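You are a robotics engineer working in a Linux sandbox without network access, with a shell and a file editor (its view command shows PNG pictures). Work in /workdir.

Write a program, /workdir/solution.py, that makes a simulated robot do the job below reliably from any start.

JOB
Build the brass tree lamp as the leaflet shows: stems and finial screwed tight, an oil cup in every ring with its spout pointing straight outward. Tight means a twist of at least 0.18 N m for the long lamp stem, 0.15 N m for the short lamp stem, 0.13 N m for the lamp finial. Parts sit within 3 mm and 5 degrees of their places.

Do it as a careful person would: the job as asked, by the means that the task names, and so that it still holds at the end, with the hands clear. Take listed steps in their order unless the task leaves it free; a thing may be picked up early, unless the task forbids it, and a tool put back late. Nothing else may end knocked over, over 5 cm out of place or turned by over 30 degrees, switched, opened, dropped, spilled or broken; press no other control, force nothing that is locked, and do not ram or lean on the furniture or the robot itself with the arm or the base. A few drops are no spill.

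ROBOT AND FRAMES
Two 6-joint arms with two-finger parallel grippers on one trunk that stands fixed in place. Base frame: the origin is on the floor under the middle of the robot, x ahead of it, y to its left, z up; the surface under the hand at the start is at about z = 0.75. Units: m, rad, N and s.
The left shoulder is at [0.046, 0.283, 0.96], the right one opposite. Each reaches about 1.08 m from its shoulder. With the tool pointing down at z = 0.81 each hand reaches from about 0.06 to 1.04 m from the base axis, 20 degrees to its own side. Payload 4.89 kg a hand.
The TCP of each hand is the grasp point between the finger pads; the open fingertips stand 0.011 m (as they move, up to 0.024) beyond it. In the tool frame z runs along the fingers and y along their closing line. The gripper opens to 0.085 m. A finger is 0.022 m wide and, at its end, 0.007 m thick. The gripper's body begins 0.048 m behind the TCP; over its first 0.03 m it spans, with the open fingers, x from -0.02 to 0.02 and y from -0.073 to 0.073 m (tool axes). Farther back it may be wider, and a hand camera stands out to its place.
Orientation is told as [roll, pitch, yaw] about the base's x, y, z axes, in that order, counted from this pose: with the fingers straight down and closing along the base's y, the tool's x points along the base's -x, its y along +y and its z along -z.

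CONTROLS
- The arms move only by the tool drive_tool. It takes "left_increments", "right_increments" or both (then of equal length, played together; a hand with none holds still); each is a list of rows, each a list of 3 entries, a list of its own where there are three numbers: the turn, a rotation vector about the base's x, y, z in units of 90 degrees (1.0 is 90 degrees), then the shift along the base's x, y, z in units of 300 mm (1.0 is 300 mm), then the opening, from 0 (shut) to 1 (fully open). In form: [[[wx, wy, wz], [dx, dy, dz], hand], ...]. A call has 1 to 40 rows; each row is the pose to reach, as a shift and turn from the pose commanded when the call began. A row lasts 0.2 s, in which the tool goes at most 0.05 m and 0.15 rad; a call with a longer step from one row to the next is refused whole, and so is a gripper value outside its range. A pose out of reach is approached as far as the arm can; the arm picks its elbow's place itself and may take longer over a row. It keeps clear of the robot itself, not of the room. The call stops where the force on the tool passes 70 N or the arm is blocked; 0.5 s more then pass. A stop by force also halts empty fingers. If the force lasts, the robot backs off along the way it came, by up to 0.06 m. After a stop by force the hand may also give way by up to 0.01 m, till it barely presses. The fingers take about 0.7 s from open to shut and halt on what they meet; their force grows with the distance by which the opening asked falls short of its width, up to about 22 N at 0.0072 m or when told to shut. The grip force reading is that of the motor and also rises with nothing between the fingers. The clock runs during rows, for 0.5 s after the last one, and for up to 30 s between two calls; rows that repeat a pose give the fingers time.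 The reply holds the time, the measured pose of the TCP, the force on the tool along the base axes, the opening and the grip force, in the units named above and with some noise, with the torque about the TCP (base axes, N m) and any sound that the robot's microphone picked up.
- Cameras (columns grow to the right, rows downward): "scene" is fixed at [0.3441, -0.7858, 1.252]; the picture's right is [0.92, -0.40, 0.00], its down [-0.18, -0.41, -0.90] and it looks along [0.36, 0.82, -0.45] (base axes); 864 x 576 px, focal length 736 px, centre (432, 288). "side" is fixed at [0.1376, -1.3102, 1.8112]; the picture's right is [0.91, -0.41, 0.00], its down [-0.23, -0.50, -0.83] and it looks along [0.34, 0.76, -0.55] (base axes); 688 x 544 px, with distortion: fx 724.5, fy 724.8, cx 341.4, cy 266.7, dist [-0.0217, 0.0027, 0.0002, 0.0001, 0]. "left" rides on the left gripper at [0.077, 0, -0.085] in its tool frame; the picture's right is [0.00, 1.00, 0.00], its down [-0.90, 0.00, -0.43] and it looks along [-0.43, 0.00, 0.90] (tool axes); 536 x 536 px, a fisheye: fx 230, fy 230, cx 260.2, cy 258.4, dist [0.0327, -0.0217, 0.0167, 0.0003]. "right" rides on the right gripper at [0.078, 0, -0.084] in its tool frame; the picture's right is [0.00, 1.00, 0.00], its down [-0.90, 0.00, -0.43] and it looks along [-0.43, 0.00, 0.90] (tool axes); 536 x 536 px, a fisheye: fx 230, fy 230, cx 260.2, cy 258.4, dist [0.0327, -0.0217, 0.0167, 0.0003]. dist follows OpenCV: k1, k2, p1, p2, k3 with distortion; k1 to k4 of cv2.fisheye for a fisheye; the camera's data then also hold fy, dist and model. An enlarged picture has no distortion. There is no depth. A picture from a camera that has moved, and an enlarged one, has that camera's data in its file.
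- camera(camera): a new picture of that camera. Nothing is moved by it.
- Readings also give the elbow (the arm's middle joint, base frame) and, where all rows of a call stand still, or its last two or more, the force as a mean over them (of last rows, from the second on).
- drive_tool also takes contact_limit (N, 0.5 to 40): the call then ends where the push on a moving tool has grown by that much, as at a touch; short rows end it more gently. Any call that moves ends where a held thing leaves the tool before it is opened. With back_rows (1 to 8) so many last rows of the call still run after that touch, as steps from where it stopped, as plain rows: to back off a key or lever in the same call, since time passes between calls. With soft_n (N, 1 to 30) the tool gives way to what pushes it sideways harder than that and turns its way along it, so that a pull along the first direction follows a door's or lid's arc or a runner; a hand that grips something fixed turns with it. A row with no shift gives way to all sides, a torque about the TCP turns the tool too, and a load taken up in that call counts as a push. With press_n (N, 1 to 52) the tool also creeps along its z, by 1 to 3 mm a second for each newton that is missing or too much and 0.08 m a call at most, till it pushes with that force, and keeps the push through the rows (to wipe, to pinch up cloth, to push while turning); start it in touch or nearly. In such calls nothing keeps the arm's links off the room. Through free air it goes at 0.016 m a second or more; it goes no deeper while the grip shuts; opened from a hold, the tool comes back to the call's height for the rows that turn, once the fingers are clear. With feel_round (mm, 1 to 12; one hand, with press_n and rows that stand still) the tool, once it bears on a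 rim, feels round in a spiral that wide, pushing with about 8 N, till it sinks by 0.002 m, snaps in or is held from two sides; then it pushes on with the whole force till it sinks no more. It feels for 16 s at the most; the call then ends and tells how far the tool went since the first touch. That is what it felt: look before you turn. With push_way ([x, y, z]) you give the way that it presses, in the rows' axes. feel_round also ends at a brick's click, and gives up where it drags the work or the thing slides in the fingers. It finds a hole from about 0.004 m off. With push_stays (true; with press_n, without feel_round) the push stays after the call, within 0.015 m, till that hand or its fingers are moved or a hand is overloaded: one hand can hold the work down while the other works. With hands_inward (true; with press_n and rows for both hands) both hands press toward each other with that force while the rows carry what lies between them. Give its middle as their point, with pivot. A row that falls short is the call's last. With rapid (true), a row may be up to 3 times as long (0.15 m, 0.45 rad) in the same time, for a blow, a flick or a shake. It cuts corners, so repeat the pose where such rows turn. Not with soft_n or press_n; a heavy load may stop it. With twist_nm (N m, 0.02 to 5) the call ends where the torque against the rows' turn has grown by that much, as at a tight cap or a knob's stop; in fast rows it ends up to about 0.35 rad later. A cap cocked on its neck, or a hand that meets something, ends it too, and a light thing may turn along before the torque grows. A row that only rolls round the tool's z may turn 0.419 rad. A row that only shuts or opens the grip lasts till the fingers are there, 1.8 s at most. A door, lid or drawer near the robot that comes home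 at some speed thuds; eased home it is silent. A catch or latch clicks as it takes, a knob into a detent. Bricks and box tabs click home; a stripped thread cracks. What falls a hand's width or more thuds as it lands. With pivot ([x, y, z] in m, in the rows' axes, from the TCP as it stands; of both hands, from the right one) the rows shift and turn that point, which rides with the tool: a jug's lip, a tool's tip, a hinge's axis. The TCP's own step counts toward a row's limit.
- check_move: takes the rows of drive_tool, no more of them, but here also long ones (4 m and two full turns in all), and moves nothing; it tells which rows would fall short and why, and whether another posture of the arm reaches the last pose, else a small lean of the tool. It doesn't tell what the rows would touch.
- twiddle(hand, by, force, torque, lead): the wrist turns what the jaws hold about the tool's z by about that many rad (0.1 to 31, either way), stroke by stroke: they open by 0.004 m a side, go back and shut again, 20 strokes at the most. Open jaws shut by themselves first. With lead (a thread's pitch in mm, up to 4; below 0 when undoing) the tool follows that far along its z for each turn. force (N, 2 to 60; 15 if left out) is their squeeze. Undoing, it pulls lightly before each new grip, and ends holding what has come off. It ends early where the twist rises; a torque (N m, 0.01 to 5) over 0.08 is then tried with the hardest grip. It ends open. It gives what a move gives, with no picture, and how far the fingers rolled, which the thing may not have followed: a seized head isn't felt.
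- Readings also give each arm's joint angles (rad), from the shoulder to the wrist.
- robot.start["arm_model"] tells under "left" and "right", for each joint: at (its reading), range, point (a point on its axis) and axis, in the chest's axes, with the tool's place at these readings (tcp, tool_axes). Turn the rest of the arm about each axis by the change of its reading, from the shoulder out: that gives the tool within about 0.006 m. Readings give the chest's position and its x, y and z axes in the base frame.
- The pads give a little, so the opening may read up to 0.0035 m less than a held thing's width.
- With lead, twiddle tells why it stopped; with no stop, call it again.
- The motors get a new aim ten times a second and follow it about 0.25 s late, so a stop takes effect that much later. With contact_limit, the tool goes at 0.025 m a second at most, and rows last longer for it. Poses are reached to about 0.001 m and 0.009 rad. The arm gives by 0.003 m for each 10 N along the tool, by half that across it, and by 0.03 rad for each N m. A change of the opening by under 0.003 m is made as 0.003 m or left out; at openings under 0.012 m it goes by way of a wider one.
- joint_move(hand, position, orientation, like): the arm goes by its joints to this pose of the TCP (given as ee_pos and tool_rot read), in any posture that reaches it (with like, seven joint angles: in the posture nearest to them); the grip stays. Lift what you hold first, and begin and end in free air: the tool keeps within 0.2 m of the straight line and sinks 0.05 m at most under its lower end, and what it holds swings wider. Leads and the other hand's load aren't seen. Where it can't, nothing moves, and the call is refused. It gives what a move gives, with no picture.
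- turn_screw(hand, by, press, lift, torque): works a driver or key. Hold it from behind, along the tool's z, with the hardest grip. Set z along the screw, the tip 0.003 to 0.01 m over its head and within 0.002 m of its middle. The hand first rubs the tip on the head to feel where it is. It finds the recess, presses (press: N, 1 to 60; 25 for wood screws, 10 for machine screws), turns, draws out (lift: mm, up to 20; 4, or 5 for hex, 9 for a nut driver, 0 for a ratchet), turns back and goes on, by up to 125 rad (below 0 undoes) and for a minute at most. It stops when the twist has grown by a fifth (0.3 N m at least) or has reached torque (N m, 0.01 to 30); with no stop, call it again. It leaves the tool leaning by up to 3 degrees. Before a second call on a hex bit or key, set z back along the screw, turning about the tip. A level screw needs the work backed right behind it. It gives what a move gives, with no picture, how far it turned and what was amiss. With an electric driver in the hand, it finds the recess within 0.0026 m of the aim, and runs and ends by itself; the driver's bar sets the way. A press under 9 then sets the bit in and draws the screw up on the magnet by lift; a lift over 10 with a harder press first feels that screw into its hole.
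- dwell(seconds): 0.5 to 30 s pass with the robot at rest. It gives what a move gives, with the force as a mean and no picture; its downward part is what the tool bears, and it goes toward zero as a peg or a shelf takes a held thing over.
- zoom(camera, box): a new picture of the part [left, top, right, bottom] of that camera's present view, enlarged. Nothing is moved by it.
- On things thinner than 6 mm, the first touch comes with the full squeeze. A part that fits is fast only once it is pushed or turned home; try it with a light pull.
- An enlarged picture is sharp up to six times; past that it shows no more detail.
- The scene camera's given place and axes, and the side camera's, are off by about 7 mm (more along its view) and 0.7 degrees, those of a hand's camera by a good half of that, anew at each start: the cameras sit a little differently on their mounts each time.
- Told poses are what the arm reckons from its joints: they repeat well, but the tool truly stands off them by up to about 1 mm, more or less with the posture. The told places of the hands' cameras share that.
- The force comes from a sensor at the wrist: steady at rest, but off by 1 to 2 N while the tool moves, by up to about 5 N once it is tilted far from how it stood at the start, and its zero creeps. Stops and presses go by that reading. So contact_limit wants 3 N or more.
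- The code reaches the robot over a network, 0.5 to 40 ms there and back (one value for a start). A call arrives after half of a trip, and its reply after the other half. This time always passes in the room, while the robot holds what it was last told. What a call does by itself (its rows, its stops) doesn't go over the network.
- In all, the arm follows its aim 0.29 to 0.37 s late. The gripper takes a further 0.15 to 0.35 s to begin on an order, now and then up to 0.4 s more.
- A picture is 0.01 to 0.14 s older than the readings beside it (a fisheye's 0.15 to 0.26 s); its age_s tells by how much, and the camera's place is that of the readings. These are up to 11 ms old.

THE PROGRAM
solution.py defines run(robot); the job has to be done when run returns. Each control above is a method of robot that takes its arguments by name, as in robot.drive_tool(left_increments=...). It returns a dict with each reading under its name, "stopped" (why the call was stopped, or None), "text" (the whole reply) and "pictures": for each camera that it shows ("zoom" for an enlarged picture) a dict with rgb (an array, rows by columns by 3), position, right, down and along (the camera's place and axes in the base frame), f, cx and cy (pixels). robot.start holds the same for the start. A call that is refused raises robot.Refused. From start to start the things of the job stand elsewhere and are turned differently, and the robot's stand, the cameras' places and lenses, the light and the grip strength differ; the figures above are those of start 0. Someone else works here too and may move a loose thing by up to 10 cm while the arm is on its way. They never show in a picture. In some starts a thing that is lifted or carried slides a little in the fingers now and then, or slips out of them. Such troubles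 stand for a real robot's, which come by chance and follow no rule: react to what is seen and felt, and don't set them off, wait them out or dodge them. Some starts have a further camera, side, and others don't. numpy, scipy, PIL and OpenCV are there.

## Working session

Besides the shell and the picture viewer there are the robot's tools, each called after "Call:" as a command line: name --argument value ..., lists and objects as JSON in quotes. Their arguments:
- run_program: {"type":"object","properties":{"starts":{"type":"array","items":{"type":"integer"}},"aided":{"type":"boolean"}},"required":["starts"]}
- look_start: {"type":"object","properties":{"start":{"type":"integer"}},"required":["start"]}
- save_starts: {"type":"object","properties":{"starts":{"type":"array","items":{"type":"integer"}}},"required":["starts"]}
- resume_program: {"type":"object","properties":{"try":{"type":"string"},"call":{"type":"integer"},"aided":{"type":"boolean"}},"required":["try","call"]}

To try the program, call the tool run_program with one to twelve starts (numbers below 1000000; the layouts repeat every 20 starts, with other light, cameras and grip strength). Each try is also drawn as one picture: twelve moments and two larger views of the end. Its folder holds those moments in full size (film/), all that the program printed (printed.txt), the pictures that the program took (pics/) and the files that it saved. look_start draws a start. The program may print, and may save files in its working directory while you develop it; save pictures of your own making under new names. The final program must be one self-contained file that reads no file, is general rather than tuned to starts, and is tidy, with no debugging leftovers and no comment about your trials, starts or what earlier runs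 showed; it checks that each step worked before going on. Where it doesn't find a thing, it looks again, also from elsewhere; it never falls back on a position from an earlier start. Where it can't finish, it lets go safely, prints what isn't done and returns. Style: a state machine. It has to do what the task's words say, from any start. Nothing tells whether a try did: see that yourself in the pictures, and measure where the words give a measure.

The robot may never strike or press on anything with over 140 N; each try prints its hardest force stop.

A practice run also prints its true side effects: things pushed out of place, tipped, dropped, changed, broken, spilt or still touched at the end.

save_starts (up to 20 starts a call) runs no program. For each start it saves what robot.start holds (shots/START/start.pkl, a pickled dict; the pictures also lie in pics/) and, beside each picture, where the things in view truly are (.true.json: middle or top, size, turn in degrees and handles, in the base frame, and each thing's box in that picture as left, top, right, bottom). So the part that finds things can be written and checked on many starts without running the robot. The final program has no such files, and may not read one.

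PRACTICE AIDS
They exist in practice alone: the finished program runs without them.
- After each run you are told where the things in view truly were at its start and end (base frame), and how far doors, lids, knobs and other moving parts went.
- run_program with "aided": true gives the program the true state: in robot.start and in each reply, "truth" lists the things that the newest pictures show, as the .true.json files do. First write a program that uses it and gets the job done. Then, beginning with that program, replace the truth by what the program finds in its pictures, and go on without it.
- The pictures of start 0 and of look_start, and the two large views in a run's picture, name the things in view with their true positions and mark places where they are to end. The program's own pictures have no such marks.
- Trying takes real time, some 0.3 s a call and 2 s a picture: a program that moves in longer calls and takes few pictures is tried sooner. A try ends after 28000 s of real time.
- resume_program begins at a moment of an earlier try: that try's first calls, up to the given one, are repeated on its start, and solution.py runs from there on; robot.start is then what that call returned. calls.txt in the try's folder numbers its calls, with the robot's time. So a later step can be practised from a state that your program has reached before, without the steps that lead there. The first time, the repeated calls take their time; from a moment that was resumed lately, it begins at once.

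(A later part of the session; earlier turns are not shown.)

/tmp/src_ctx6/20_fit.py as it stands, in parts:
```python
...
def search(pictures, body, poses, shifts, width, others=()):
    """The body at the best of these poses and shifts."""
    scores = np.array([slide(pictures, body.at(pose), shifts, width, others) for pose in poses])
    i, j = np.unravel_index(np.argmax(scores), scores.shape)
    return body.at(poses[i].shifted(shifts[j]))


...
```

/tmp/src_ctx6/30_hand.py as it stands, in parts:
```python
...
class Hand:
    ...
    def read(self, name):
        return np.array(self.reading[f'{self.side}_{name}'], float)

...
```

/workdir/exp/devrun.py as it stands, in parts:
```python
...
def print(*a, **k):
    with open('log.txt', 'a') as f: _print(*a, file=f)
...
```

```bash
cd /workdir && grep -n -B12 -A14 "does not look as it should" runs/028_start2136/log.txt | cut -c1-220; echo ------; grep -n -B8 -A16 "did not close" runs/028_start2157/log.txt | cut -c1-220
```

```text
301-[404 t=1409 cpu=173] release
302-[406 t=1414 cpu=174] choose
303-[406 t=1414 cpu=174] approach r lamp finial [ 0.586 -0.214  0.795] -> lamp finial tilt 0->0 lean 0 w 26
304-    close: shift [ 0.84 -0.81  0.  ] turn 0.6 agr 0.74 like 0.91
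305-[408 t=1418 cpu=174] grasp
306-      felt False off goal [ 0.58 -0.12  0.28]
307-[411 t=1428 cpu=174] carry
308-[412 t=1433 cpu=174] aim
309-    held: shift [-0.47 -0.03 -0.16] turn [ 0.2 -0.3  0.1] agr 0.47->0.62 like 0.94
310-    lamp: shift [-0.23 -0.35  0.21] yaws [ 0.2 45.3  0.3] agr [0.78 0.76 0.53 0.44 0.83 0.68]
311-    lamp: shift [-0.23 -0.42  0.2 ] yaws [-0.5 46.4  0.3] agr [0.75 0.64 0.51 0.45 0.82 0.69]
312-    lamp: shift [-0.23 -0.42  0.2 ] yaws [-0.5 46.4  0.3] agr [0.75 0.64 0.51 0.45 0.82 0.69]
313:aim: the lamp does not look as it should
314-[413 t=1433 cpu=188] recover
315-      wait: Tz 0.030 op 25.7 yaw -2.791
316-[414 t=1449 cpu=188] carry
317-[415 t=1455 cpu=189] aim
318-    held: shift [ 0.06 -0.01  0.05] turn [-0.1  0.2  0. ] agr 0.64->0.70 like 0.93
319-[416 t=1455 cpu=189] lower
320-      felt False off goal [ 0.34 -0.2   1.71]
321-[418 t=1460 cpu=189] release
322-[420 t=1465 cpu=189] choose
323-[420 t=1465 cpu=189] inspect
324-    lamp: shift [-0.23 -0.02 -0.65] yaws [ 0.1 45.3  0.2] agr [0.72 0.53 0.47 0.51 0.56 0.63]
325-    close: shift [-0.36  1.94  0.  ] turn -0.5 agr 0.56 like 0.52
326-    close: shift [ 0.58 -1.13  0.  ] turn 0.5 agr 0.72 like 0.69
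327-    close: shift [ 0.52 -1.39  0.  ] turn -0.2 agr 0.61 like 0.85
------
111-[190 t=721 cpu=111] check
112-    lamp: shift [-0.2  -0.08  0.06] yaws [-0.3] agr [0.83 0.81 0.  ]
113-    seated oil cup off [0.12 0.28 0.18] tilt 0.4 turn -0.1 agr 0.89
114-[191 t=721 cpu=112] choose
115-[191 t=721 cpu=112] approach r oil cup [ 0.598 -0.235  0.772] -> oil cup 4 of the large lamp tier tilt 0->0 lean 0 w 41
116-    close: shift [ 0.39 -0.41  0.  ] turn -0.1 agr 0.76 like 0.96
117-[193 t=731 cpu=113] grasp
118-      felt False off goal [-0.29  0.04 -0.72]
119:grasp: the fingers did not close on the oil cup
120-[195 t=739 cpu=113] recover
121-[197 t=744 cpu=113] choose
122-[197 t=744 cpu=114] approach r oil cup [ 0.599 -0.235  0.772] -> oil cup 4 of the large lamp tier tilt 0->0 lean 0 w 41
123-    close: shift [-4.93 15.72  0.  ] turn 168.4 agr 0.06 like -0.12
124-approach: the oil cup is not where it was
125-[199 t=748 cpu=114] recover
126-[199 t=748 cpu=114] choose
127-[199 t=748 cpu=114] search
128-    close: shift [-2.9  -0.96  0.  ] turn -54.1 agr 0.81 like 0.84
129-    close: shift [ 1.61 -3.18  0.  ] turn 0.0 agr 0.77 like 0.79
130-    close: shift [ 1.58 -2.1   0.  ] turn 0.5 agr 0.75 like 0.88
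131-    close: shift [-1.17 -1.32  0.  ] turn 0.4 agr 0.76 like 0.79
132-    close: shift [ 0.87 -1.97  0.  ] turn 0.0 agr 0.59 like 0.82
133-    plan: [('oil cup', [0.579, -0.177, 0.772], 0)]
134-[209 t=776 cpu=119] choose
135-[209 t=776 cpu=120] approach r oil cup [ 0.579 -0.177  0.772] -> oil cup 4 of the large lamp tier tilt 0->0 lean 0 w 41
```

```bash
cd /workdir && for r in 028_start2226 028_start2136; do echo == $r; awk '/\] (screw|seat|tighten)$/{p=1} /\] release$/{p=0} p' runs/$r/log.txt | cut -c1-330; done
```

```text
== 028_start2226
[104 t=354 cpu=88] screw
    #105 twiddle {'hand': 'right', 'by': 23.032741228718344, 'force': 10, 'lead': 1.5, 'torque': 0.08} -> None | fingers rolled: 18.326 strokes: 7
    #110 twiddle {'hand': 'right', 'by': 4.706741228718343, 'force': 10, 'lead': 1.5, 'torque': 0.08} -> None | fingers rolled: 4.712 strokes: 3
[114 t=460 cpu=88] seat
    #121 r 20 rows {'twist_nm': 0.06} -> stopped in row 6 (right hand): the torque grew by the amount asked F[ 1.  -0.7  0.1] T[ 0.21  0.03 -0.03] op 27.7
[121 t=486 cpu=88] tighten
    #126 twiddle {'hand': 'right', 'by': 0.3, 'force': 60, 'lead': 1.5, 'torque': 0.27} -> None | fingers rolled: 0.297 strokes: 1
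      wait: Tz -0.020 op 42.9 yaw -2.661
      step: Tz 0.17 op 28.1 gf 20
      step: Tz 0.13 op 28.1 gf 20
      step: Tz 0.05 op 27.7 gf 20
      step: Tz 0.19 op 27.3 gf 20
      step: Tz 0.33 op 27.3 gf 20
[280 t=939 cpu=128] screw
    #281 twiddle {'hand': 'right', 'by': 23.032741228718344, 'force': 10, 'lead': 1.25, 'torque': 0.08} -> None | fingers rolled: 18.326 strokes: 7
    #284 twiddle {'hand': 'right', 'by': 4.706741228718343, 'force': 10, 'lead': 1.25, 'torque': 0.08} -> None | fingers rolled: 4.712 strokes: 3
[288 t=1041 cpu=129] seat
    #295 r 20 rows {'twist_nm': 0.06} -> stopped in row 4 (right hand): the torque grew by the amount asked F[-0.2 -0.7  0.3] T[ 0.08 -0.04 -0.11] op 28.1
[295 t=1070 cpu=129] tighten
    #300 twiddle {'hand': 'right', 'by': 0.3, 'force': 60, 'lead': 1.25, 'torque': 0.24} -> None | fingers rolled: 0.297 strokes: 1
      wait: Tz -0.020 op 42.9 yaw -2.657
      step: Tz 0.21 op 27.7 gf 20
      step: Tz 0.17 op 28.1 gf 20
      step: Tz 0.12 op 28.1 gf 20
      step: Tz 0.10 op 27.7 gf 20
      step: Tz 0.12 op 27.3 gf 20
      step: Tz 0.26 op 27.3 gf 20
[403 t=1368 cpu=158] screw
    #404 twiddle {'hand': 'right', 'by': 31, 'force': 10, 'lead': 1.0, 'torque': 0.08} -> None | fingers rolled: 18.151 strokes: 7
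    #409 twiddle {'hand': 'right', 'by': 17.448111843077516, 'force': 10, 'lead': 1.0, 'torque': 0.08} -> None | fingers rolled: 15.708 strokes: 6
    #414 twiddle {'hand': 'right', 'by': 1.740111843077516, 'force': 10, 'lead': 1.0, 'torque': 0.08} -> None | fingers rolled: 1.745 strokes: 2
[418 t=1534 cpu=158] seat
    #426 r 20 rows {'twist_nm': 0.06} -> stopped in row 7 (right hand): the torque grew by the amount asked F[0.2 0.  0.4] T[ 0.07  0.05 -0.09] op 25.4
[426 t=1562 cpu=158] tighten
    #431 twiddle {'hand': 'right', 'by': 0.3, 'force': 60, 'lead': 1.0, 'torque': 0.22} -> None | fingers rolled: 0.297 strokes: 1
      wait: Tz -0.010 op 39.4 yaw -2.655
      step: Tz 0.16 op 25.7 gf 20
      step: Tz 0.22 op 25.7 gf 20
== 028_start2136
[123 t=402 cpu=104] screw
    #124 twiddle {'hand': 'left', 'by': 23.032741228718344, 'force': 10, 'lead': 1.5, 'torque': 0.08} -> None | fingers rolled: 18.151 strokes: 7
    #129 twiddle {'hand': 'left', 'by': 4.881741228718344, 'force': 10, 'lead': 1.5, 'torque': 0.08} -> None | fingers rolled: 4.887 strokes: 3
[133 t=511 cpu=104] seat
    #140 l 20 rows {'twist_nm': 0.06} -> stopped in row 6 (left hand): the torque grew by the amount asked F[ 0.8 -0.6  0.8] T[ 0.03  0.03 -0.05] op 27.5
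[140 t=538 cpu=105] tighten
    #145 twiddle {'hand': 'left', 'by': 0.3, 'force': 60, 'lead': 1.5, 'torque': 0.27} -> None | fingers rolled: 0.297 strokes: 1
      wait: Tz -0.010 op 42.8 yaw 2.840
      step: Tz 0.23 op 28.1 gf 22
      step: Tz 0.18 op 28.1 gf 22
      step: Tz 0.13 op 27.5 gf 22
      step: Tz 0.11 op 27.2 gf 22
      step: Tz 0.35 op 27.2 gf 22
[292 t=980 cpu=145] screw
    #293 twiddle {'hand': 'left', 'by': 23.032741228718344, 'force': 10, 'lead': 1.25, 'torque': 0.08} -> None | fingers rolled: 18.326 strokes: 7
    #298 twiddle {'hand': 'left', 'by': 4.706741228718343, 'force': 10, 'lead': 1.25, 'torque': 0.08} -> None | fingers rolled: 4.712 strokes: 3
[302 t=1090 cpu=145] seat
    #309 l 20 rows {'twist_nm': 0.06} -> stopped in row 4 (left hand): the torque grew by the amount asked F[0.  0.4 1.1] T[ 0.04  0.04 -0.11] op 27.2
[309 t=1116 cpu=145] tighten
    #314 twiddle {'hand': 'left', 'by': 0.3, 'force': 60, 'lead': 1.25, 'torque': 0.24} -> the twist at the wrist rose to the torque asked for | fingers rolled: 0.0 strokes: 2 stopped: the twist at the wrist rose to the torque asked for
[445 t=1575 cpu=228] screw
    #446 twiddle {'hand': 'left', 'by': 31, 'force': 10, 'lead': 1.0, 'torque': 0.08} -> None | fingers rolled: 18.151 strokes: 7
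    #451 twiddle {'hand': 'left', 'by': 17.448111843077516, 'force': 10, 'lead': 1.0, 'torque': 0.08} -> None | fingers rolled: 15.708 strokes: 6
    #456 twiddle {'hand': 'left', 'by': 1.740111843077516, 'force': 10, 'lead': 1.0, 'torque': 0.08} -> None | fingers rolled: 1.745 strokes: 2
[460 t=1746 cpu=228] seat
    #468 l 20 rows {'twist_nm': 0.06} -> stopped in row 7 (left hand): the torque grew by the amount asked F[-0.3 -0.5  1.1] T[ 0.05 -0.08 -0.11] op 26.0
[468 t=1777 cpu=228] tighten
    #473 twiddle {'hand': 'left', 'by': 0.3, 'force': 60, 'lead': 1.0, 'torque': 0.22} -> the twist at the wrist rose to the torque asked for | fingers rolled: 0.0 strokes: 2 stopped: the twist at the wrist rose to the torque asked for
```

```bash
cd /workdir && python3 - <<'E'
import re,glob,numpy as np
rows=[]
for f in sorted(glob.glob('runs/02[2-9]*/log.txt')):
    L=open(f).read().splitlines()
    for i,l in enumerate(L):
        m=re.search(r'lamp: shift \[(.*?)\] yaws \[(.*?)\] agr \[(.*?)\]',l)
        if m:
            a=[float(x) for x in m[3].split()]
            t=a[1::2]
            if t and min(t)<0.5: rows.append((f[5:18],i,m[2],a))
print(len(rows))
for r in rows[:90]: print(r)
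E
```

```text
78
('023_start14/l', 487, '-0.8 42.7 -1.5', [0.78, 0.64, 0.67, 0.59, 0.65, 0.35, 0.58])
('023_start15/l', 279, ' 0.2 44.5', [0.92, 0.65, 0.0, 0.49, 0.72])
('023_start15/l', 381, ' 0.2 43.9 -1.3', [0.87, 0.7, 0.0, 0.72, 0.15, 0.47, 0.78])
('023_start16/l', 184, ' 0.4 45.7', [0.87, 0.69, 0.81, 0.42])
('023_start16/l', 283, ' 0.3 46.8', [0.94, 0.83, 0.0, 0.47, 0.65])
('023_start16/l', 298, ' 0.4 46.9  0.8', [0.76, 0.71, 0.64, 0.66, 0.72, 0.47])
('023_start16/l', 318, ' 0.2 46.7  0.6', [0.81, 0.7, 0.57, 0.54, 0.82, 0.35])
('023_start16/l', 319, ' 0.1 46.7  5.3', [0.82, 0.71, 0.58, 0.51, 0.8, 0.35])
('023_start16/l', 320, '-1.3 48.   2.5', [0.6, 0.55, 0.51, 0.44, 0.59, 0.73])
('023_start16/l', 353, ' 0.2 46.7  1.3', [0.85, 0.68, 0.64, 0.64, 0.69, 0.49])
('023_start16/l', 406, ' 0.3 46.1  2.3', [0.84, 0.72, 0.12, 0.41, 0.32, 0.55, 0.66])
('023_start16/l', 421, ' 0.2 46.1  2.4', [0.82, 0.6, 0.0, 0.84, 0.32, 0.47, 0.82])
('023_start17/l', 312, '-0.2 44.8  0. ', [0.84, 0.76, 0.57, 0.47, 0.86, 0.78])
('023_start17/l', 354, '-0.3 44.1 -0.4', [0.77, 0.64, 0.63, 0.63, 0.67, 0.41, 0.61])
('023_start17/l', 417, '-0.4 43.6 -3.4', [0.79, 0.63, 0.58, 0.51, 0.55, 0.42, 0.4])
('023_start17/l', 418, '-0.4 43.6 -3.4', [0.79, 0.63, 0.58, 0.51, 0.55, 0.42, 0.4])
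('023_start17/l', 419, '-0.4 43.6 -3.4', [0.79, 0.63, 0.58, 0.51, 0.55, 0.42, 0.4])
('023_start19/l', 166, '-0.4 44.8', [0.83, 0.67, 0.65, 0.36])
('023_start19/l', 282, ' 0.1 46.6  0.5', [0.83, 0.56, 0.6, 0.48, 0.69, 0.77])
('023_start19/l', 370, '-0.5 45.4 -1.7', [0.84, 0.67, 0.0, 0.69, 0.08, 0.43, 0.77])
('023_start19/l', 371, '-0.5 48.9 -1.9', [0.86, 0.63, 0.0, 0.34, 0.08, 0.42, 0.79])
('023_start19/l', 372, '-0.5 48.9 -1.9', [0.86, 0.63, 0.0, 0.34, 0.08, 0.42, 0.79])
('023_start19/l', 373, '-0.7 45.4 -1.8', [0.73, 0.57, 0.56, 0.51, 0.59, 0.48, 0.6])
('023_start19/l', 377, '-0.7 45.5 -1.7', [0.73, 0.56, 0.56, 0.52, 0.55, 0.48, 0.56])
('023_start6/lo', 305, '-0.  44.4', [0.68, 0.74, 0.0, 0.49, 0.72])
('023_start6/lo', 363, '-0.4 43.8 -0.8', [0.74, 0.63, 0.67, 0.57, 0.59, 0.37, 0.57])
('023_start6/lo', 446, ' 0.1 43.8 -3.3', [0.84, 0.64, 0.56, 0.5, 0.0, 0.2, 0.0])
('024_start0/lo', 414, '   0.1  -44.7 -119.9', [0.83, 0.72, 0.44, 0.46, 0.82, 0.79])
('024_start13/l', 499, '-0.8 44.7 -0.8', [0.3, 0.48, 0.0, 0.52, 0.38, 0.58, 0.51])
('024_start13/l', 525, '-0.4 44.8 -1.4', [0.71, 0.49, 0.0, 0.66, 0.0, 0.61, 0.67])
('024_start13/l', 530, '-0.7 44.6 -1.8', [0.76, 0.58, 0.0, 0.7, 0.2, 0.46, 0.49])
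('024_start2/lo', 287, '-1.8 38.4', [0.87, 0.78, 0.63, 0.0])
('024_start2/lo', 377, '-1.  43.3', [0.34, 0.61, 0.0, 0.47, 0.69])
('024_start2/lo', 462, ' -1.9  43.  120.2', [0.84, 0.68, 0.62, 0.62, 0.0, 0.25])
('024_start2/lo', 463, ' -1.9  43.  120.2', [0.84, 0.68, 0.62, 0.62, 0.0, 0.25])
('024_start2/lo', 464, ' -1.9  43.  120.2', [0.84, 0.68, 0.62, 0.62, 0.0, 0.25])
('024_start2/lo', 490, ' -2.   42.8 123.2', [0.86, 0.66, 0.76, 0.66, 0.0, 0.0])
('024_start2/lo', 495, ' -1.8  43.  120. ', [0.84, 0.67, 0.73, 0.64, 0.0, 0.25])
('024_start2/lo', 496, ' -1.8  44.2 120.1', [0.84, 0.66, 0.74, 0.45, 0.0, 0.25])
('024_start2/lo', 497, ' -1.8  44.2 120.1', [0.84, 0.66, 0.74, 0.45, 0.0, 0.25])
('024_start2/lo', 545, ' -1.9  42.9 112.7', [0.83, 0.66, 0.71, 0.75, 0.0, 0.0])
('024_start2/lo', 550, ' -2.   42.8 107.4', [0.87, 0.76, 0.78, 0.0, 0.0, 0.0])
('024_start2/lo', 560, ' -1.8  43.  113. ', [0.65, 0.87, 0.0, 0.64, 0.54, 0.25])
('024_start2/lo', 614, ' -1.6  43.1 117.5', [0.95, 0.65, 0.0, 0.5, 0.0, 0.33, 0.14])
('024_start2/lo', 615, ' -1.8  36.7 117.5', [0.17, 0.53, 0.0, 0.08, 0.0, 0.66, 0.72])
('024_start2/lo', 620, ' -1.8  36.7 117.4', [0.16, 0.43, 0.0, 0.09, 0.5, 0.72, 0.87])
('024_start2/lo', 630, ' -1.6  36.9 117.6', [0.74, 0.71, 0.49, 0.12, 0.62, 0.75, 0.64])
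('024_start2/lo', 675, ' -2.5  42.3 117.6', [0.73, 0.62, 0.0, 0.49, 0.0, 0.85, 0.51])
('024_start2/lo', 690, ' -2.   42.7 122.5', [0.81, 0.66, 0.71, 0.59, 0.0, 0.0, 0.0])
('024_start8/lo', 363, ' 0.3 45.3', [0.92, 0.73, 0.0, 0.47, 0.66])
('024_start8/lo', 383, ' 0.1 44.9', [0.85, 0.67, 0.79, 0.47, 0.05])
('024_start8/lo', 456, ' 0.2 40.3', [0.89, 0.77, 0.77, 0.0, 0.0])
('024_start8/lo', 471, ' 0.3 40.2', [0.86, 0.81, 0.57, 0.0, 0.0])
('027_start3/lo', 204, ' 0.  48.2', [0.59, 0.61, 0.53, 0.11])
('027_start3/lo', 340, '-0.6 43.2 -6.1', [0.89, 0.73, 0.62, 0.52, 0.8, 0.46])
('027_start3/lo', 475, '-0.2 43.7 -2.8', [0.61, 0.71, 0.48, 0.61, 0.0, 0.49, 0.62])
('028_start2094', 484, '-0.3 44.5 -2.5', [0.8, 0.57, 0.0, 0.69, 0.0, 0.44, 0.69])
('028_start2094', 490, '-0.3 44.5  0.9', [0.79, 0.62, 0.0, 0.72, 0.0, 0.32, 0.65])
('028_start2136', 273, ' 0.1 45.3', [0.87, 0.64, 0.0, 0.46, 0.57])
('028_start2136', 309, ' 0.2 45.3  0.3', [0.78, 0.76, 0.53, 0.44, 0.83, 0.68])
('028_start2136', 310, '-0.5 46.4  0.3', [0.75, 0.64, 0.51, 0.45, 0.82, 0.69])
('028_start2136', 311, '-0.5 46.4  0.3', [0.75, 0.64, 0.51, 0.45, 0.82, 0.69])
('028_start2136', 392, '-0.1 44.9  0.7', [0.72, 0.61, 0.2, 0.51, 0.02, 0.47, 0.59])
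('028_start2136', 409, ' 0.1 45.4  0.2', [0.87, 0.57, 0.0, 0.75, 0.2, 0.38, 0.73])
('028_start2136', 410, ' 0.  50.1  0.7', [0.83, 0.57, 0.0, 0.21, 0.2, 0.41, 0.76])
('028_start2136', 411, ' 0.  50.1  0.7', [0.83, 0.57, 0.0, 0.21, 0.2, 0.41, 0.76])
('028_start2136', 412, '-0.  45.3  0.2', [0.71, 0.59, 0.55, 0.52, 0.55, 0.49, 0.61])
('028_start2136', 416, '-0.  45.3  0.1', [0.69, 0.58, 0.54, 0.51, 0.5, 0.49, 0.59])
('028_start2157', 380, '-0.5 44.5 -1.5', [0.72, 0.7, 0.0, 0.76, 0.15, 0.46, 0.79])
('028_start2214', 397, '-0.2 44.7 -0.9', [0.77, 0.66, 0.0, 0.75, 0.15, 0.47, 0.8])
('028_start2214', 403, '-0.1 44.8 -0.7', [0.71, 0.56, 0.56, 0.55, 0.51, 0.48, 0.58])
('028_start2214', 411, '-0.3 44.9 -5.9', [0.81, 0.62, 0.69, 0.53, 0.0, 0.15, 0.0])
('028_start2226', 368, ' 0.6 44.5 -0.9', [0.79, 0.75, 0.0, 0.73, 0.2, 0.49, 0.77])
('029_start2073', 253, '-0.3 43.1', [0.86, 0.84, 0.0, 0.43, 0.72])
('029_start2073', 374, '-0.1 44.5 -0.9', [0.32, 0.34, 0.0, 0.76, 0.87, 0.66, 0.47])
('029_start2073', 379, ' 0.  44.4 -0.9', [0.28, 0.42, 0.0, 0.73, 0.83, 0.66, 0.52])
('029_start2073', 407, '-0.3 44.   0.1', [0.81, 0.61, 0.0, 0.63, 0.0, 0.44, 0.74])
('029_start2073', 414, '-0.2 44.6 -0.7', [0.8, 0.71, 0.71, 0.59, 0.63, 0.49, 0.57])
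```

```bash
cd /workdir && sed -n '385,425p' runs/028_start2214/log.txt | cut -c1-200; echo; sed -n '470,505p' runs/028_start2094/log.txt | cut -c1-200; echo; sed -n '385,425p' runs/028_start2136/log.txt | cut -c1-200
```

```text
[480 t=1735 cpu=187] approach r oil cup [ 0.802 -0.384  0.772] -> oil cup 3 of the small lamp tier tilt 0->0 lean 0 w 41
    close: shift [0.64 0.26 0.  ] turn 0.7 agr 0.68 like 0.96
[482 t=1743 cpu=188] grasp
      felt False off goal [-0.45 -0.01  0.2 ]
[485 t=1753 cpu=188] carry
[486 t=1758 cpu=188] aim
    held: shift [ 0.1  -0.01 -0.88] turn [-0.1 -0.4 -0.2] agr 0.50->0.82 like 0.94
    lamp: shift [-0.31  0.02 -0.  ] yaws [-0.4 44.5 -0.2] agr [0.73 0.6  0.   0.73 0.05 0.85 0.76]
[487 t=1758 cpu=190] lower
    #491 r 14 rows {'contact_limit': 4.0} -> stopped in row 14 (right hand): touch F[-0.1 -1.   0.5] T[ 0.18 -0.05 -0.01] op 39.7
      felt True off goal [ 0.59 -0.03  1.65]
[491 t=1769 cpu=190] release
[493 t=1774 cpu=190] check
    lamp: shift [ 0.18  0.41 -0.73] yaws [-0.2 44.7 -0.9] agr [0.77 0.66 0.   0.75 0.15 0.47 0.8 ]
    seated oil cup off [ 0.33 -0.43  0.98] tilt 0.3 turn 6.4 agr 0.79
    lamp: shift [-0.21 -0.01  0.5 ] yaws [-0.1 44.7 -0.3] agr [0.85 0.7  0.74 0.65 0.67 0.52 0.68]
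    seated oil cup off [0.01 0.28 0.08] tilt 0.1 turn -0.2 agr 0.71
[503 t=1808 cpu=200] choose
[503 t=1808 cpu=200] inspect
    lamp: shift [-0.15 -0.17  0.3 ] yaws [-0.1 44.8 -0.7] agr [0.71 0.56 0.56 0.55 0.51 0.48 0.58]
    plan: []
    seated oil cup off [-0.67 -0.03 -0.12] tilt 0.3 turn 0.1 agr 0.77
    seated oil cup off [-0.42  0.08 -0.97] tilt 0.1 turn -0.6 agr 0.72
    seated oil cup off [-0.09  0.09 -1.16] tilt 0.1 turn 0.2 agr 0.62
    seated oil cup off [ 0.05 -0.33 -0.45] tilt 0.2 turn -0.7 agr 0.65
    seated oil cup off [-0.14  0.15  0.27] tilt 0.1 turn -0.2 agr 0.68
    seated oil cup off [-0.12 -0.22 -2.71] tilt 0.1 turn 1.1 agr 0.62
    lamp: shift [ 0.14  0.27 -0.17] yaws [-0.3 44.9 -5.9] agr [0.81 0.62 0.69 0.53 0.   0.15 0.  ]
    seated oil cup off [-0.54  0.58  0.1 ] tilt 0.1 turn 0.3 agr 0.64
    seated oil cup off [-0.4  -0.53 -0.16] tilt 0.3 turn -0.8 agr 0.76
    seated oil cup off [ 0.01 -0.04 -0.62] tilt 0.2 turn 0.1 agr 0.63
    seated oil cup off [-0.56 -0.61 -0.35] tilt 0.3 turn -0.0 agr 0.78
    seated oil cup off [-0.36 -0.41 -0.58] tilt 0.2 turn 0.1 agr 0.70
    seated oil cup off [-0.16  0.73  0.19] tilt 0.3 turn 18.1 agr 0.46
    lamp: shift [ 0.19 -0.23  0.4 ] yaws [-0.2 44.9 -0.4] agr [0.84 0.73 0.79 0.66 0.63 0.56 0.65]
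    seated oil cup off [ 0.32 -0.35  0.  ] tilt 0.1 turn 0.0 agr 0.76
    seated oil cup off [-0.69  0.54 -0.76] tilt 0.1 turn -0.3 agr 0.75
    seated oil cup off [-0.22  0.28 -0.47] tilt 0.3 turn 0.2 agr 0.73
[533 t=1954 cpu=254] choose
[533 t=1954 cpu=254] finish
The lamp is built.

[614 t=2083 cpu=222] lower
    #618 r 15 rows {'contact_limit': 4.0} -> stopped in row 14 (right hand): touch F[ 0.2 -0.6  0.5] T[0.11 0.02 0.01] op 39.5
      felt True off goal [ 0.37 -0.17  1.88]
[618 t=2094 cpu=222] release
[620 t=2099 cpu=222] check
    lamp: shift [ 0.04 -0.1   0.07] yaws [-0.  44.7 -0.4] agr [0.63 0.67 0.   0.56 0.   0.69 0.7 ]
    seated oil cup off [0.11 0.22 0.68] tilt 0.0 turn -0.1 agr 0.94
[621 t=2099 cpu=224] choose
[621 t=2099 cpu=225] approach r oil cup [ 0.803 -0.383  0.772] -> oil cup 3 of the small lamp tier tilt 0->0 lean 0 w 41
    close: shift [ 0.66 -0.06  0.  ] turn -0.2 agr 0.64 like 0.96
[623 t=2107 cpu=225] grasp
      felt False off goal [0.93 0.34 0.04]
[626 t=2117 cpu=225] carry
[627 t=2121 cpu=226] aim
    held: shift [ 0.34  0.15 -1.21] turn [ 0.3 -0.6  0.1] agr 0.42->0.81 like 0.93
    lamp: shift [-0.27  0.98  0.05] yaws [-0.3 44.5 -2.5] agr [0.8  0.57 0.   0.69 0.   0.44 0.69]
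[628 t=2121 cpu=228] lower
    #632 r 15 rows {'contact_limit': 4.0} -> stopped in row 13 (right hand): touch F[ 2.2 -2.4 -1.7] T[ 0.   -0.01  0.  ] op 39.5
      felt True off goal [ 0.72 -0.32  5.28]
[633 t=2135 cpu=228] aim
    held: shift [-0.05  0.08  0.04] turn [-0.1 -0.  -0. ] agr 0.80->0.83 like 0.94
    lamp: shift [ 0.03  0.   -0.29] yaws [-0.3 44.5  0.9] agr [0.79 0.62 0.   0.72 0.   0.32 0.65]
[634 t=2135 cpu=230] lower
    #637 r 15 rows {'contact_limit': 4.0} -> stopped in row 15 (right hand): touch F[-0.6 -0.6  0.4] T[ 0.07 -0.08  0.02] op 39.5
      felt True off goal [-0.08 -0.12  1.74]
[637 t=2145 cpu=230] release
[639 t=2149 cpu=230] check
    lamp: shift [-0.06  0.07 -0.58] yaws [-0.3 44.6 -0.8] agr [0.77 0.67 0.   0.67 0.1  0.53 0.77]
    seated oil cup off [ 0.74 -0.29  0.71] tilt 0.4 turn 1.9 agr 0.94
[640 t=2149 cpu=232] choose
[640 t=2149 cpu=232] inspect
    lamp: shift [-0.08 -0.4   0.93] yaws [-0.1 44.7 -0.5] agr [0.74 0.64 0.6  0.63 0.57 0.52 0.63]
    plan: []
    seated oil cup off [-0.69 -0.29 -0.17] tilt 0.5 turn -0.6 agr 0.75
    seated oil cup off [-0.53 -0.43 -0.07] tilt 0.4 turn -0.5 agr 0.79
    seated oil cup off [ 0.08  0.4  -0.07] tilt 0.3 turn -0.1 agr 0.76

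[502 t=1897 cpu=241] aim
    held: shift [ 0.86 -0.02 -1.37] turn [ 0.4  0.  -0.4] agr 0.50->0.76 like 0.93
    lamp: shift [ 0.27 -0.12 -0.27] yaws [ 0.3 45.4  0.4] agr [0.63 0.7  0.18 0.59 0.28 0.61 0.64]
[503 t=1897 cpu=242] lower
    #507 r 15 rows {'contact_limit': 4.0} -> stopped in row 15 (right hand): touch F[1.3 0.3 1. ] T[-0.01  0.14  0.03] op 39.6
      felt True off goal [0.23 0.12 1.93]
[507 t=1909 cpu=242] release
[509 t=1914 cpu=242] check
    lamp: shift [-0.06  0.2  -0.22] yaws [-0.1 44.9  0.7] agr [0.72 0.61 0.2  0.51 0.02 0.47 0.59]
    seated oil cup off [0.56 0.43 0.68] tilt 0.2 turn -5.8 agr 0.79
    lamp: shift [-0.07  0.04  0.09] yaws [ 0.  45.3  0.1] agr [0.87 0.71 0.54 0.58 0.64 0.59 0.68]
    seated oil cup off [-0.15  0.69  0.09] tilt 0.1 turn -0.1 agr 0.74
[519 t=1949 cpu=253] choose
[519 t=1949 cpu=253] approach r oil cup [ 0.842 -0.286  0.772] -> oil cup 3 of the small lamp tier tilt 0->0 lean 0 w 41
    close: shift [0.1 0.6 0. ] turn 4.6 agr 0.54 like 0.97
[522 t=1969 cpu=254] grasp
      felt False off goal [ 0.3  -0.33  0.31]
[525 t=1979 cpu=254] carry
[526 t=1984 cpu=254] aim
    held: shift [ 0.83 -0.01 -1.11] turn [ 0.3 -0.6  0.7] agr 0.47->0.74 like 0.92
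    lamp: shift [-0.12 -0.19  0.25] yaws [ 0.2 45.4  0.4] agr [0.77 0.64 0.02 0.6  0.   0.8  0.6 ]
[527 t=1984 cpu=256] lower
      felt False off goal [ 0.1  -0.51  1.6 ]
[531 t=1996 cpu=256] release
[533 t=2001 cpu=256] check
    lamp: shift [ 0.23  0.22 -0.33] yaws [ 0.1 45.4  0.2] agr [0.87 0.57 0.   0.75 0.2  0.38 0.73]
    lamp: shift [ 0.36  0.38 -0.54] yaws [ 0.  50.1  0.7] agr [0.83 0.57 0.   0.21 0.2  0.41 0.76]
    lamp: shift [ 0.36  0.38 -0.54] yaws [ 0.  50.1  0.7] agr [0.83 0.57 0.   0.21 0.2  0.41 0.76]
    lamp: shift [ 0.22 -0.03 -0.25] yaws [-0.  45.3  0.2] agr [0.71 0.59 0.55 0.52 0.55 0.49 0.61]
    seated oil cup off [ 0.25 -0.45 -0.45] tilt 0.5 turn -0.7 agr 0.70
[547 t=2056 cpu=277] choose
[547 t=2056 cpu=277] inspect
    lamp: shift [-0.15  0.04  0.17] yaws [-0.  45.3  0.1] agr [0.69 0.58 0.54 0.51 0.5  0.49 0.59]
    plan: []
    seated oil cup off [-0.08  0.19 -1.49] tilt 0.2 turn 1.3 agr 0.58
    seated oil cup off [ 0.06 -0.56 -1.05] tilt 0.3 turn -0.1 agr 0.66
    seated oil cup off [-0.16  0.19 -1.25] tilt 0.1 turn -0.0 agr 0.57
    seated oil cup off [-0.18  0.1  -0.25] tilt 0.1 turn 0.3 agr 0.59
    seated oil cup off [-0.37  0.36 -1.1 ] tilt 0.1 turn 0.2 agr 0.58
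    seated oil cup off [-0.65 -0.21 -0.27] tilt 0.2 turn -0.0 agr 0.59
    seated oil cup off [ 0.26  0.44 -0.46] tilt 0.1 turn 0.1 agr 0.65
```

```bash
cd /workdir && cat src/20_fit.py
```

```text
# ---------------------------------------------------------------- pictures and fitting

class Picture:
    """An undistorted picture, with the pose of the tool that took it."""
    SLOPE_STEP = np.float32(1 / 64)  # slopes are kept as short integers, to save memory

    def __init__(self, data, tool, mount, white, blockers=()):
        self.tool, self.camera, self.blockers = tool, tool @ mount, list(blockers)
        self.f, self.centre = data['f'], np.array([data['cx'], data['cy']]) - 0.5
        rgb = cv2.GaussianBlur((data['rgb'] * (255 / white)).astype(np.float32), (0, 0), 0.9)
        self.size = np.array(rgb.shape[1::-1])
        red, green, blue = cv2.split(rgb)
        channels = cv2.merge([(red + green + blue) / 3, green - blue, 0.6 * (red - green)])
        gain = 160 / (60 + cv2.GaussianBlur(rgb.mean(2), (0, 0), 3))[..., None]
        self.slopes = np.int16([cv2.Sobel(channels, cv2.CV_32F, dx, 1 - dx) / 8 * gain / self.SLOPE_STEP for dx in (1, 0)])
        self.nearness_maps, self.silhouettes = {}, {}
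        yellow, pale = (green - blue) / (red + 10), green / (red + 10)
        yellow -= np.clip(np.percentile(yellow[::4, ::4], 25) - 0.02, -0.05, 0.03)
        self.brass = np.maximum((yellow - 0.1) / 0.25, (green - 205) / 35).clip(0, 1)
        self.mat = (yellow < 0.08) & (pale < 0.88) & (red > 50)
        self.paper = (yellow < 0.2) & (pale > 0.86) & (green > 130)

    def project(self, points, camera=None):
        camera = camera or self.camera
        local = (points - camera.p) @ camera.R
        return self.centre + self.f * local[..., :2] / np.maximum(local[..., 2:], 1e-4)

    def holds(self, pixels, margin=3):
        return ((pixels > margin) & (pixels < self.size - 1 - margin)).all(-1)

    def pixels_per_metre(self, point):
        return self.f / max((point - self.camera.p) @ self.camera.axis, 0.02)

    def front_faces(self, body):
        """The body's triangles that face the camera: pixels and inverse depths, corner by corner."""
        world = body.pose(body.shape.vertices)
        depth = ((world - self.camera.p) @ self.camera.axis)[body.shape.triangles.T]
        corners = self.project(world)[body.shape.triangles.T]
        front = (cross2(corners[1] - corners[0], corners[2] - corners[0]) < -1e-3) & (depth.min(0) > 0.01)
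        return corners[:, front], 1 / depth[:, front]

    def silhouette(self, bodies):
        """A mask of the pixels that these bodies cover."""
        mask = np.zeros(self.brass.shape, np.uint8)
        for body in bodies:
            if body not in self.silhouettes:
                triangles = self.front_faces(body)[0].transpose(1, 0, 2)
                self.silhouettes[body] = np.flatnonzero(fill(np.zeros_like(mask), triangles)).astype(np.int32)
            mask.ravel()[self.silhouettes[body]] = 1
        return mask

    def hidden(self, points, bodies):
        """Which points lie behind one of the bodies or the hand's own fingers."""
        pixels, depth = self.project(points), (points - self.camera.p) @ self.camera.axis
        rays, result = unit(points - self.camera.p), np.zeros(len(points), bool)
        for body in list(bodies) + self.blockers:
            sight = body.middle - self.camera.p
            near = np.flatnonzero(~result & (sight @ sight - (rays @ sight) ** 2 < body.shape.radius ** 2))
            if not len(near):
                continue
            corners, nearness = self.front_faces(body)
            (left, top), (right, bottom) = corners.min(0).T, corners.max(0).T
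            u, v = pixels[near, :1], pixels[near, 1:]
            i, j = np.nonzero((u > left) & (u < right) & (v > top) & (v < bottom))
            spokes = corners[:, j] - pixels[near[i]]
            share = cross2(spokes[[1, 2, 0]], spokes[[2, 0, 1]])
            share /= share.sum(0)
            covers = (share.min(0) > -1e-6) & ((share * nearness[:, j]).sum(0) > 1 / (depth[near[i]] - 0.5 * MM))
            result[near[i[covers]]] = True
        return result

    def visible_edges(self, body, others=(), most=900):
        """Indices of the body's edge points that this picture should show."""
        index = body.shape.edges_facing(body.pose.inv()(self.camera.p))
        index = index[self.holds(self.project(body.pose(body.shape.points[index])))]
        if len(index) > most:
            index = index[np.linspace(0, len(index) - 1, most).astype(int)]
        return index[~self.hidden(body.pose(body.shape.points[index]), [body, *others])]

    def edge_pixels(self, body, index):
        """Pixels of these edge points, and the edges' normals in the picture."""
        points, tangents = body.shape.points[index], body.shape.tangents[index]
        pixels = self.project(body.pose(points))
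        run = unit(self.project(body.pose(points + 0.1 * MM * tangents)) - pixels)
        return pixels, np.column_stack([run[:, 1], -run[:, 0]])

    def find_edges(self, pixels, normals, reach):
        """For each pixel the step along its normal to the likeliest edge, and that edge's weight."""
        steps = np.arange(-math.ceil(reach) - 1, math.ceil(reach) + 2)
        grid = (pixels[:, None] + steps[:, None] * normals[:, None]).astype(np.float32)
        gx, gy = (cv2.remap(s, grid, None, cv2.INTER_LINEAR) * self.SLOPE_STEP for s in self.slopes)
        nx, ny = normals[:, 0, None, None], normals[:, 1, None, None]
        across = np.linalg.norm(gx * nx + gy * ny, axis=2)
        aslant = np.linalg.norm(gx * ny - gy * nx, axis=2)[:, 1:-1]
        before, here, after = across[:, :-2], across[:, 1:-1], across[:, 2:]
        peak = (here >= before) & (here > after) & (here > 3) & (aslant < 0.55 * here)
        weight = peak * here / (here + 8)
        best = np.argmax(weight / (1 + (2 * steps[1:-1] / reach) ** 2), 1)
        row = np.arange(len(pixels))
        a, b, c = before[row, best], here[row, best], after[row, best]
        fraction = np.clip(0.5 * (a - c) / np.minimum(a - 2 * b + c, -1e-6), -0.5, 0.5)
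        return steps[1:-1][best] + fraction, weight[row, best]

    def nearness(self, width):
        """For each of twelve edge directions, a map of how near each pixel is to such an edge, from 0 to 255."""
        width = max(1, round(width))
        if width not in self.nearness_maps:
            gx, gy = self.slopes * self.SLOPE_STEP
            xx, xy, yy = (gx * gx).sum(2), (gx * gy).sum(2), (gy * gy).sum(2)
            direction, strength = 0.5 * np.arctan2(2 * xy, xx - yy), np.sqrt(np.hypot(2 * xy, xx - yy))
            v, u = np.indices(strength.shape, np.float32)
            du, dv = np.cos(direction), np.sin(direction)
            crest = strength > 4.5
            for side in (-1, 1):
                crest &= strength >= cv2.remap(strength, u + side * du, v + side * dv, cv2.INTER_LINEAR)
            maps = []
            for k in range(12):
                edges = crest & (np.abs(wrap(direction - k * math.pi / 12, math.pi)) < 17 * DEG)
                maps.append(np.pad(255 / (1 + (distance_to(edges) / width) ** 2), 1).astype(np.uint8))
            self.nearness_maps[width] = np.array(maps)
        return self.nearness_maps[width]


def fill(image, triangles):
    """Sets the pixels of these triangles to one."""
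    for corners in np.ascontiguousarray(np.round(np.clip(triangles, -1e4, 1e4) * 8), np.int32):
        cv2.fillConvexPoly(image, corners, 1, shift=3)
    return image


def distance_to(mask):
    """Each pixel's distance to the nearest one that is set."""
    return np.minimum(cv2.distanceTransform((mask == 0).astype(np.uint8), cv2.DIST_L2, 3), 1e3)


def white_level(rgb):
    return cv2.blur(rgb, (3, 3)).max((0, 1)).astype(float)


def cross2(a, b):
    return a[..., 0] * b[..., 1] - a[..., 1] * b[..., 0]


def slide(pictures, body, shifts, width, others=()):
    """How well the body's edges match the pictures after each of these shifts, from 0 to 1."""
    total, count = np.zeros(len(shifts)), 0
    for picture in pictures:
        index = picture.visible_edges(body, others, most=350)
        normals = picture.edge_pixels(body, index)[1]
        direction = np.round(np.arctan2(normals[:, 1], normals[:, 0]) * 12 / math.pi).astype(int) % 12
        points, nearness = body.pose(body.shape.points[index]), picture.nearness(width * picture.pixels_per_metre(body.middle))
        for batch in (slice(k, k + 300) for k in range(0, len(shifts), 300)):
            pixels = np.round(picture.project(points + shifts[batch, None])).astype(int)
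            u, v = np.moveaxis(np.clip(pixels + 1, 0, picture.size + 1), -1, 0)
            total[batch] += nearness[direction, v, u].sum(1)
        count += len(index)
    return total / 255 / max(count, 30)


def lattice(directions, reach, step):
    ticks = np.arange(-round(reach / step), round(reach / step) + 1) * step
    return np.stack(np.meshgrid(*[ticks] * len(directions)), -1).reshape(-1, len(directions)) @ np.array(directions)


def search(pictures, body, poses, shifts, width, others=()):
    """The body at the best of these poses and shifts."""
    scores = np.array([slide(pictures, body.at(pose), shifts, width, others) for pose in poses])
    i, j = np.unravel_index(np.argmax(scores), scores.shape)
    return body.at(poses[i].shifted(shifts[j]))


def adjust(pictures, arrange, spread, reaches, others=()):
    """Robust least squares of edge distances.

    arrange(x) gives the bodies and the camera's mount (None to keep it) for the parameters x,
    which start at zero and are expected within spread. reaches are the search widths in metres.
    """
    spread = np.asarray(spread, float)
    x = np.zeros(len(spread))
    for reach in reaches:
        bodies, mount = arrange(x)
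        matches = []
        for picture in pictures:
            picture.camera = picture.tool @ mount if mount else picture.camera
            for k, body in enumerate(bodies):
                index = picture.visible_edges(body, bodies[:k] + bodies[k + 1:] + list(others))
                if len(index) > 5:
                    pixels, normals = picture.edge_pixels(body, index)
                    width = max(2.0, reach * picture.pixels_per_metre(body.middle))
                    step, weight = picture.find_edges(pixels, normals, width)
                    matches.append((picture, k, index, normals, (pixels * normals).sum(1) + step, weight, width))
        if not matches:
            break

        def misses(x):
            bodies, mount = arrange(x)
            return np.concatenate([
                (picture.project(bodies[k].pose(bodies[k].shape.points[index]), mount and picture.tool @ mount)
                 * normals).sum(1) - goal for picture, k, index, normals, goal, _, _ in matches])

        weight = np.concatenate([m[5] for m in matches])
        scale = np.concatenate([np.full(len(m[5]), m[6] / 3) for m in matches])
        miss = misses(x)
        slope = np.column_stack([(misses(x + d) - miss) / 0.01 for d in np.diag(0.01 * spread)])
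        step = np.zeros(len(x))
        for _ in range(6):
            trust = weight / (1 + ((miss + slope @ step) / scale) ** 2) ** 2 / (4 * scale) ** 2
            step = -np.linalg.solve(slope.T * trust @ slope + np.eye(len(x)), slope.T * trust @ miss + x / spread)
        x = x + step * spread
    return x


def agreement(pictures, body, others=()):
    """The share of the body's visible edge points that lie on an edge in the pictures."""
    hits = []
    for picture in pictures:
        index = picture.visible_edges(body, others)
        if len(index):
            step, weight = picture.find_edges(*picture.edge_pixels(body, index), 3.0)
            limit = max(1.2, 0.25 * MM * picture.pixels_per_metre(body.middle))
            hits += list((weight > 0) & (np.abs(step) < limit))
    return sum(hits) / max(len(hits), 40)


def likeness(pictures, body, others=()):
    """The correlation of the body's silhouette with what is brass in and just around it."""
    model, seen = [], []
    for picture in pictures:
        inside = picture.silhouette([body])
        near = distance_to(inside) < 6 * MM * picture.pixels_per_metre(body.middle)
        near &= picture.silhouette([*others, *picture.blockers]) == 0
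        model, seen = np.r_[model, inside[near]], np.r_[seen, picture.brass[near]]
    return np.corrcoef(model, seen)[0, 1] if len(model) > 100 and model.std() * seen.std() > 0 else 0.0


def merit(pictures, body, others=()):
    return (agreement(pictures, body, others) + likeness(pictures, body, others)) / 2


REACHES = np.array([2, 1.5, 1, 0.7, 0.5, 0.4]) * MM


def refine(pictures, body, spread, others=(), reaches=REACHES, about=None, axes=np.eye(3)):
    """The body at its best pose nearby. spread: three shifts and three turns along these axes."""
    about = body.middle if about is None else about
    spread = np.array(spread, float)
    free = np.flatnonzero(spread)

    def arrange(x):
        change = np.zeros(6)
        change[free] = x
        return [body.at(body.pose.turned(axes @ change[3:], about).shifted(axes @ change[:3]))], None

    return arrange(adjust(pictures, arrange, spread[free], reaches, others))[0][0]
```

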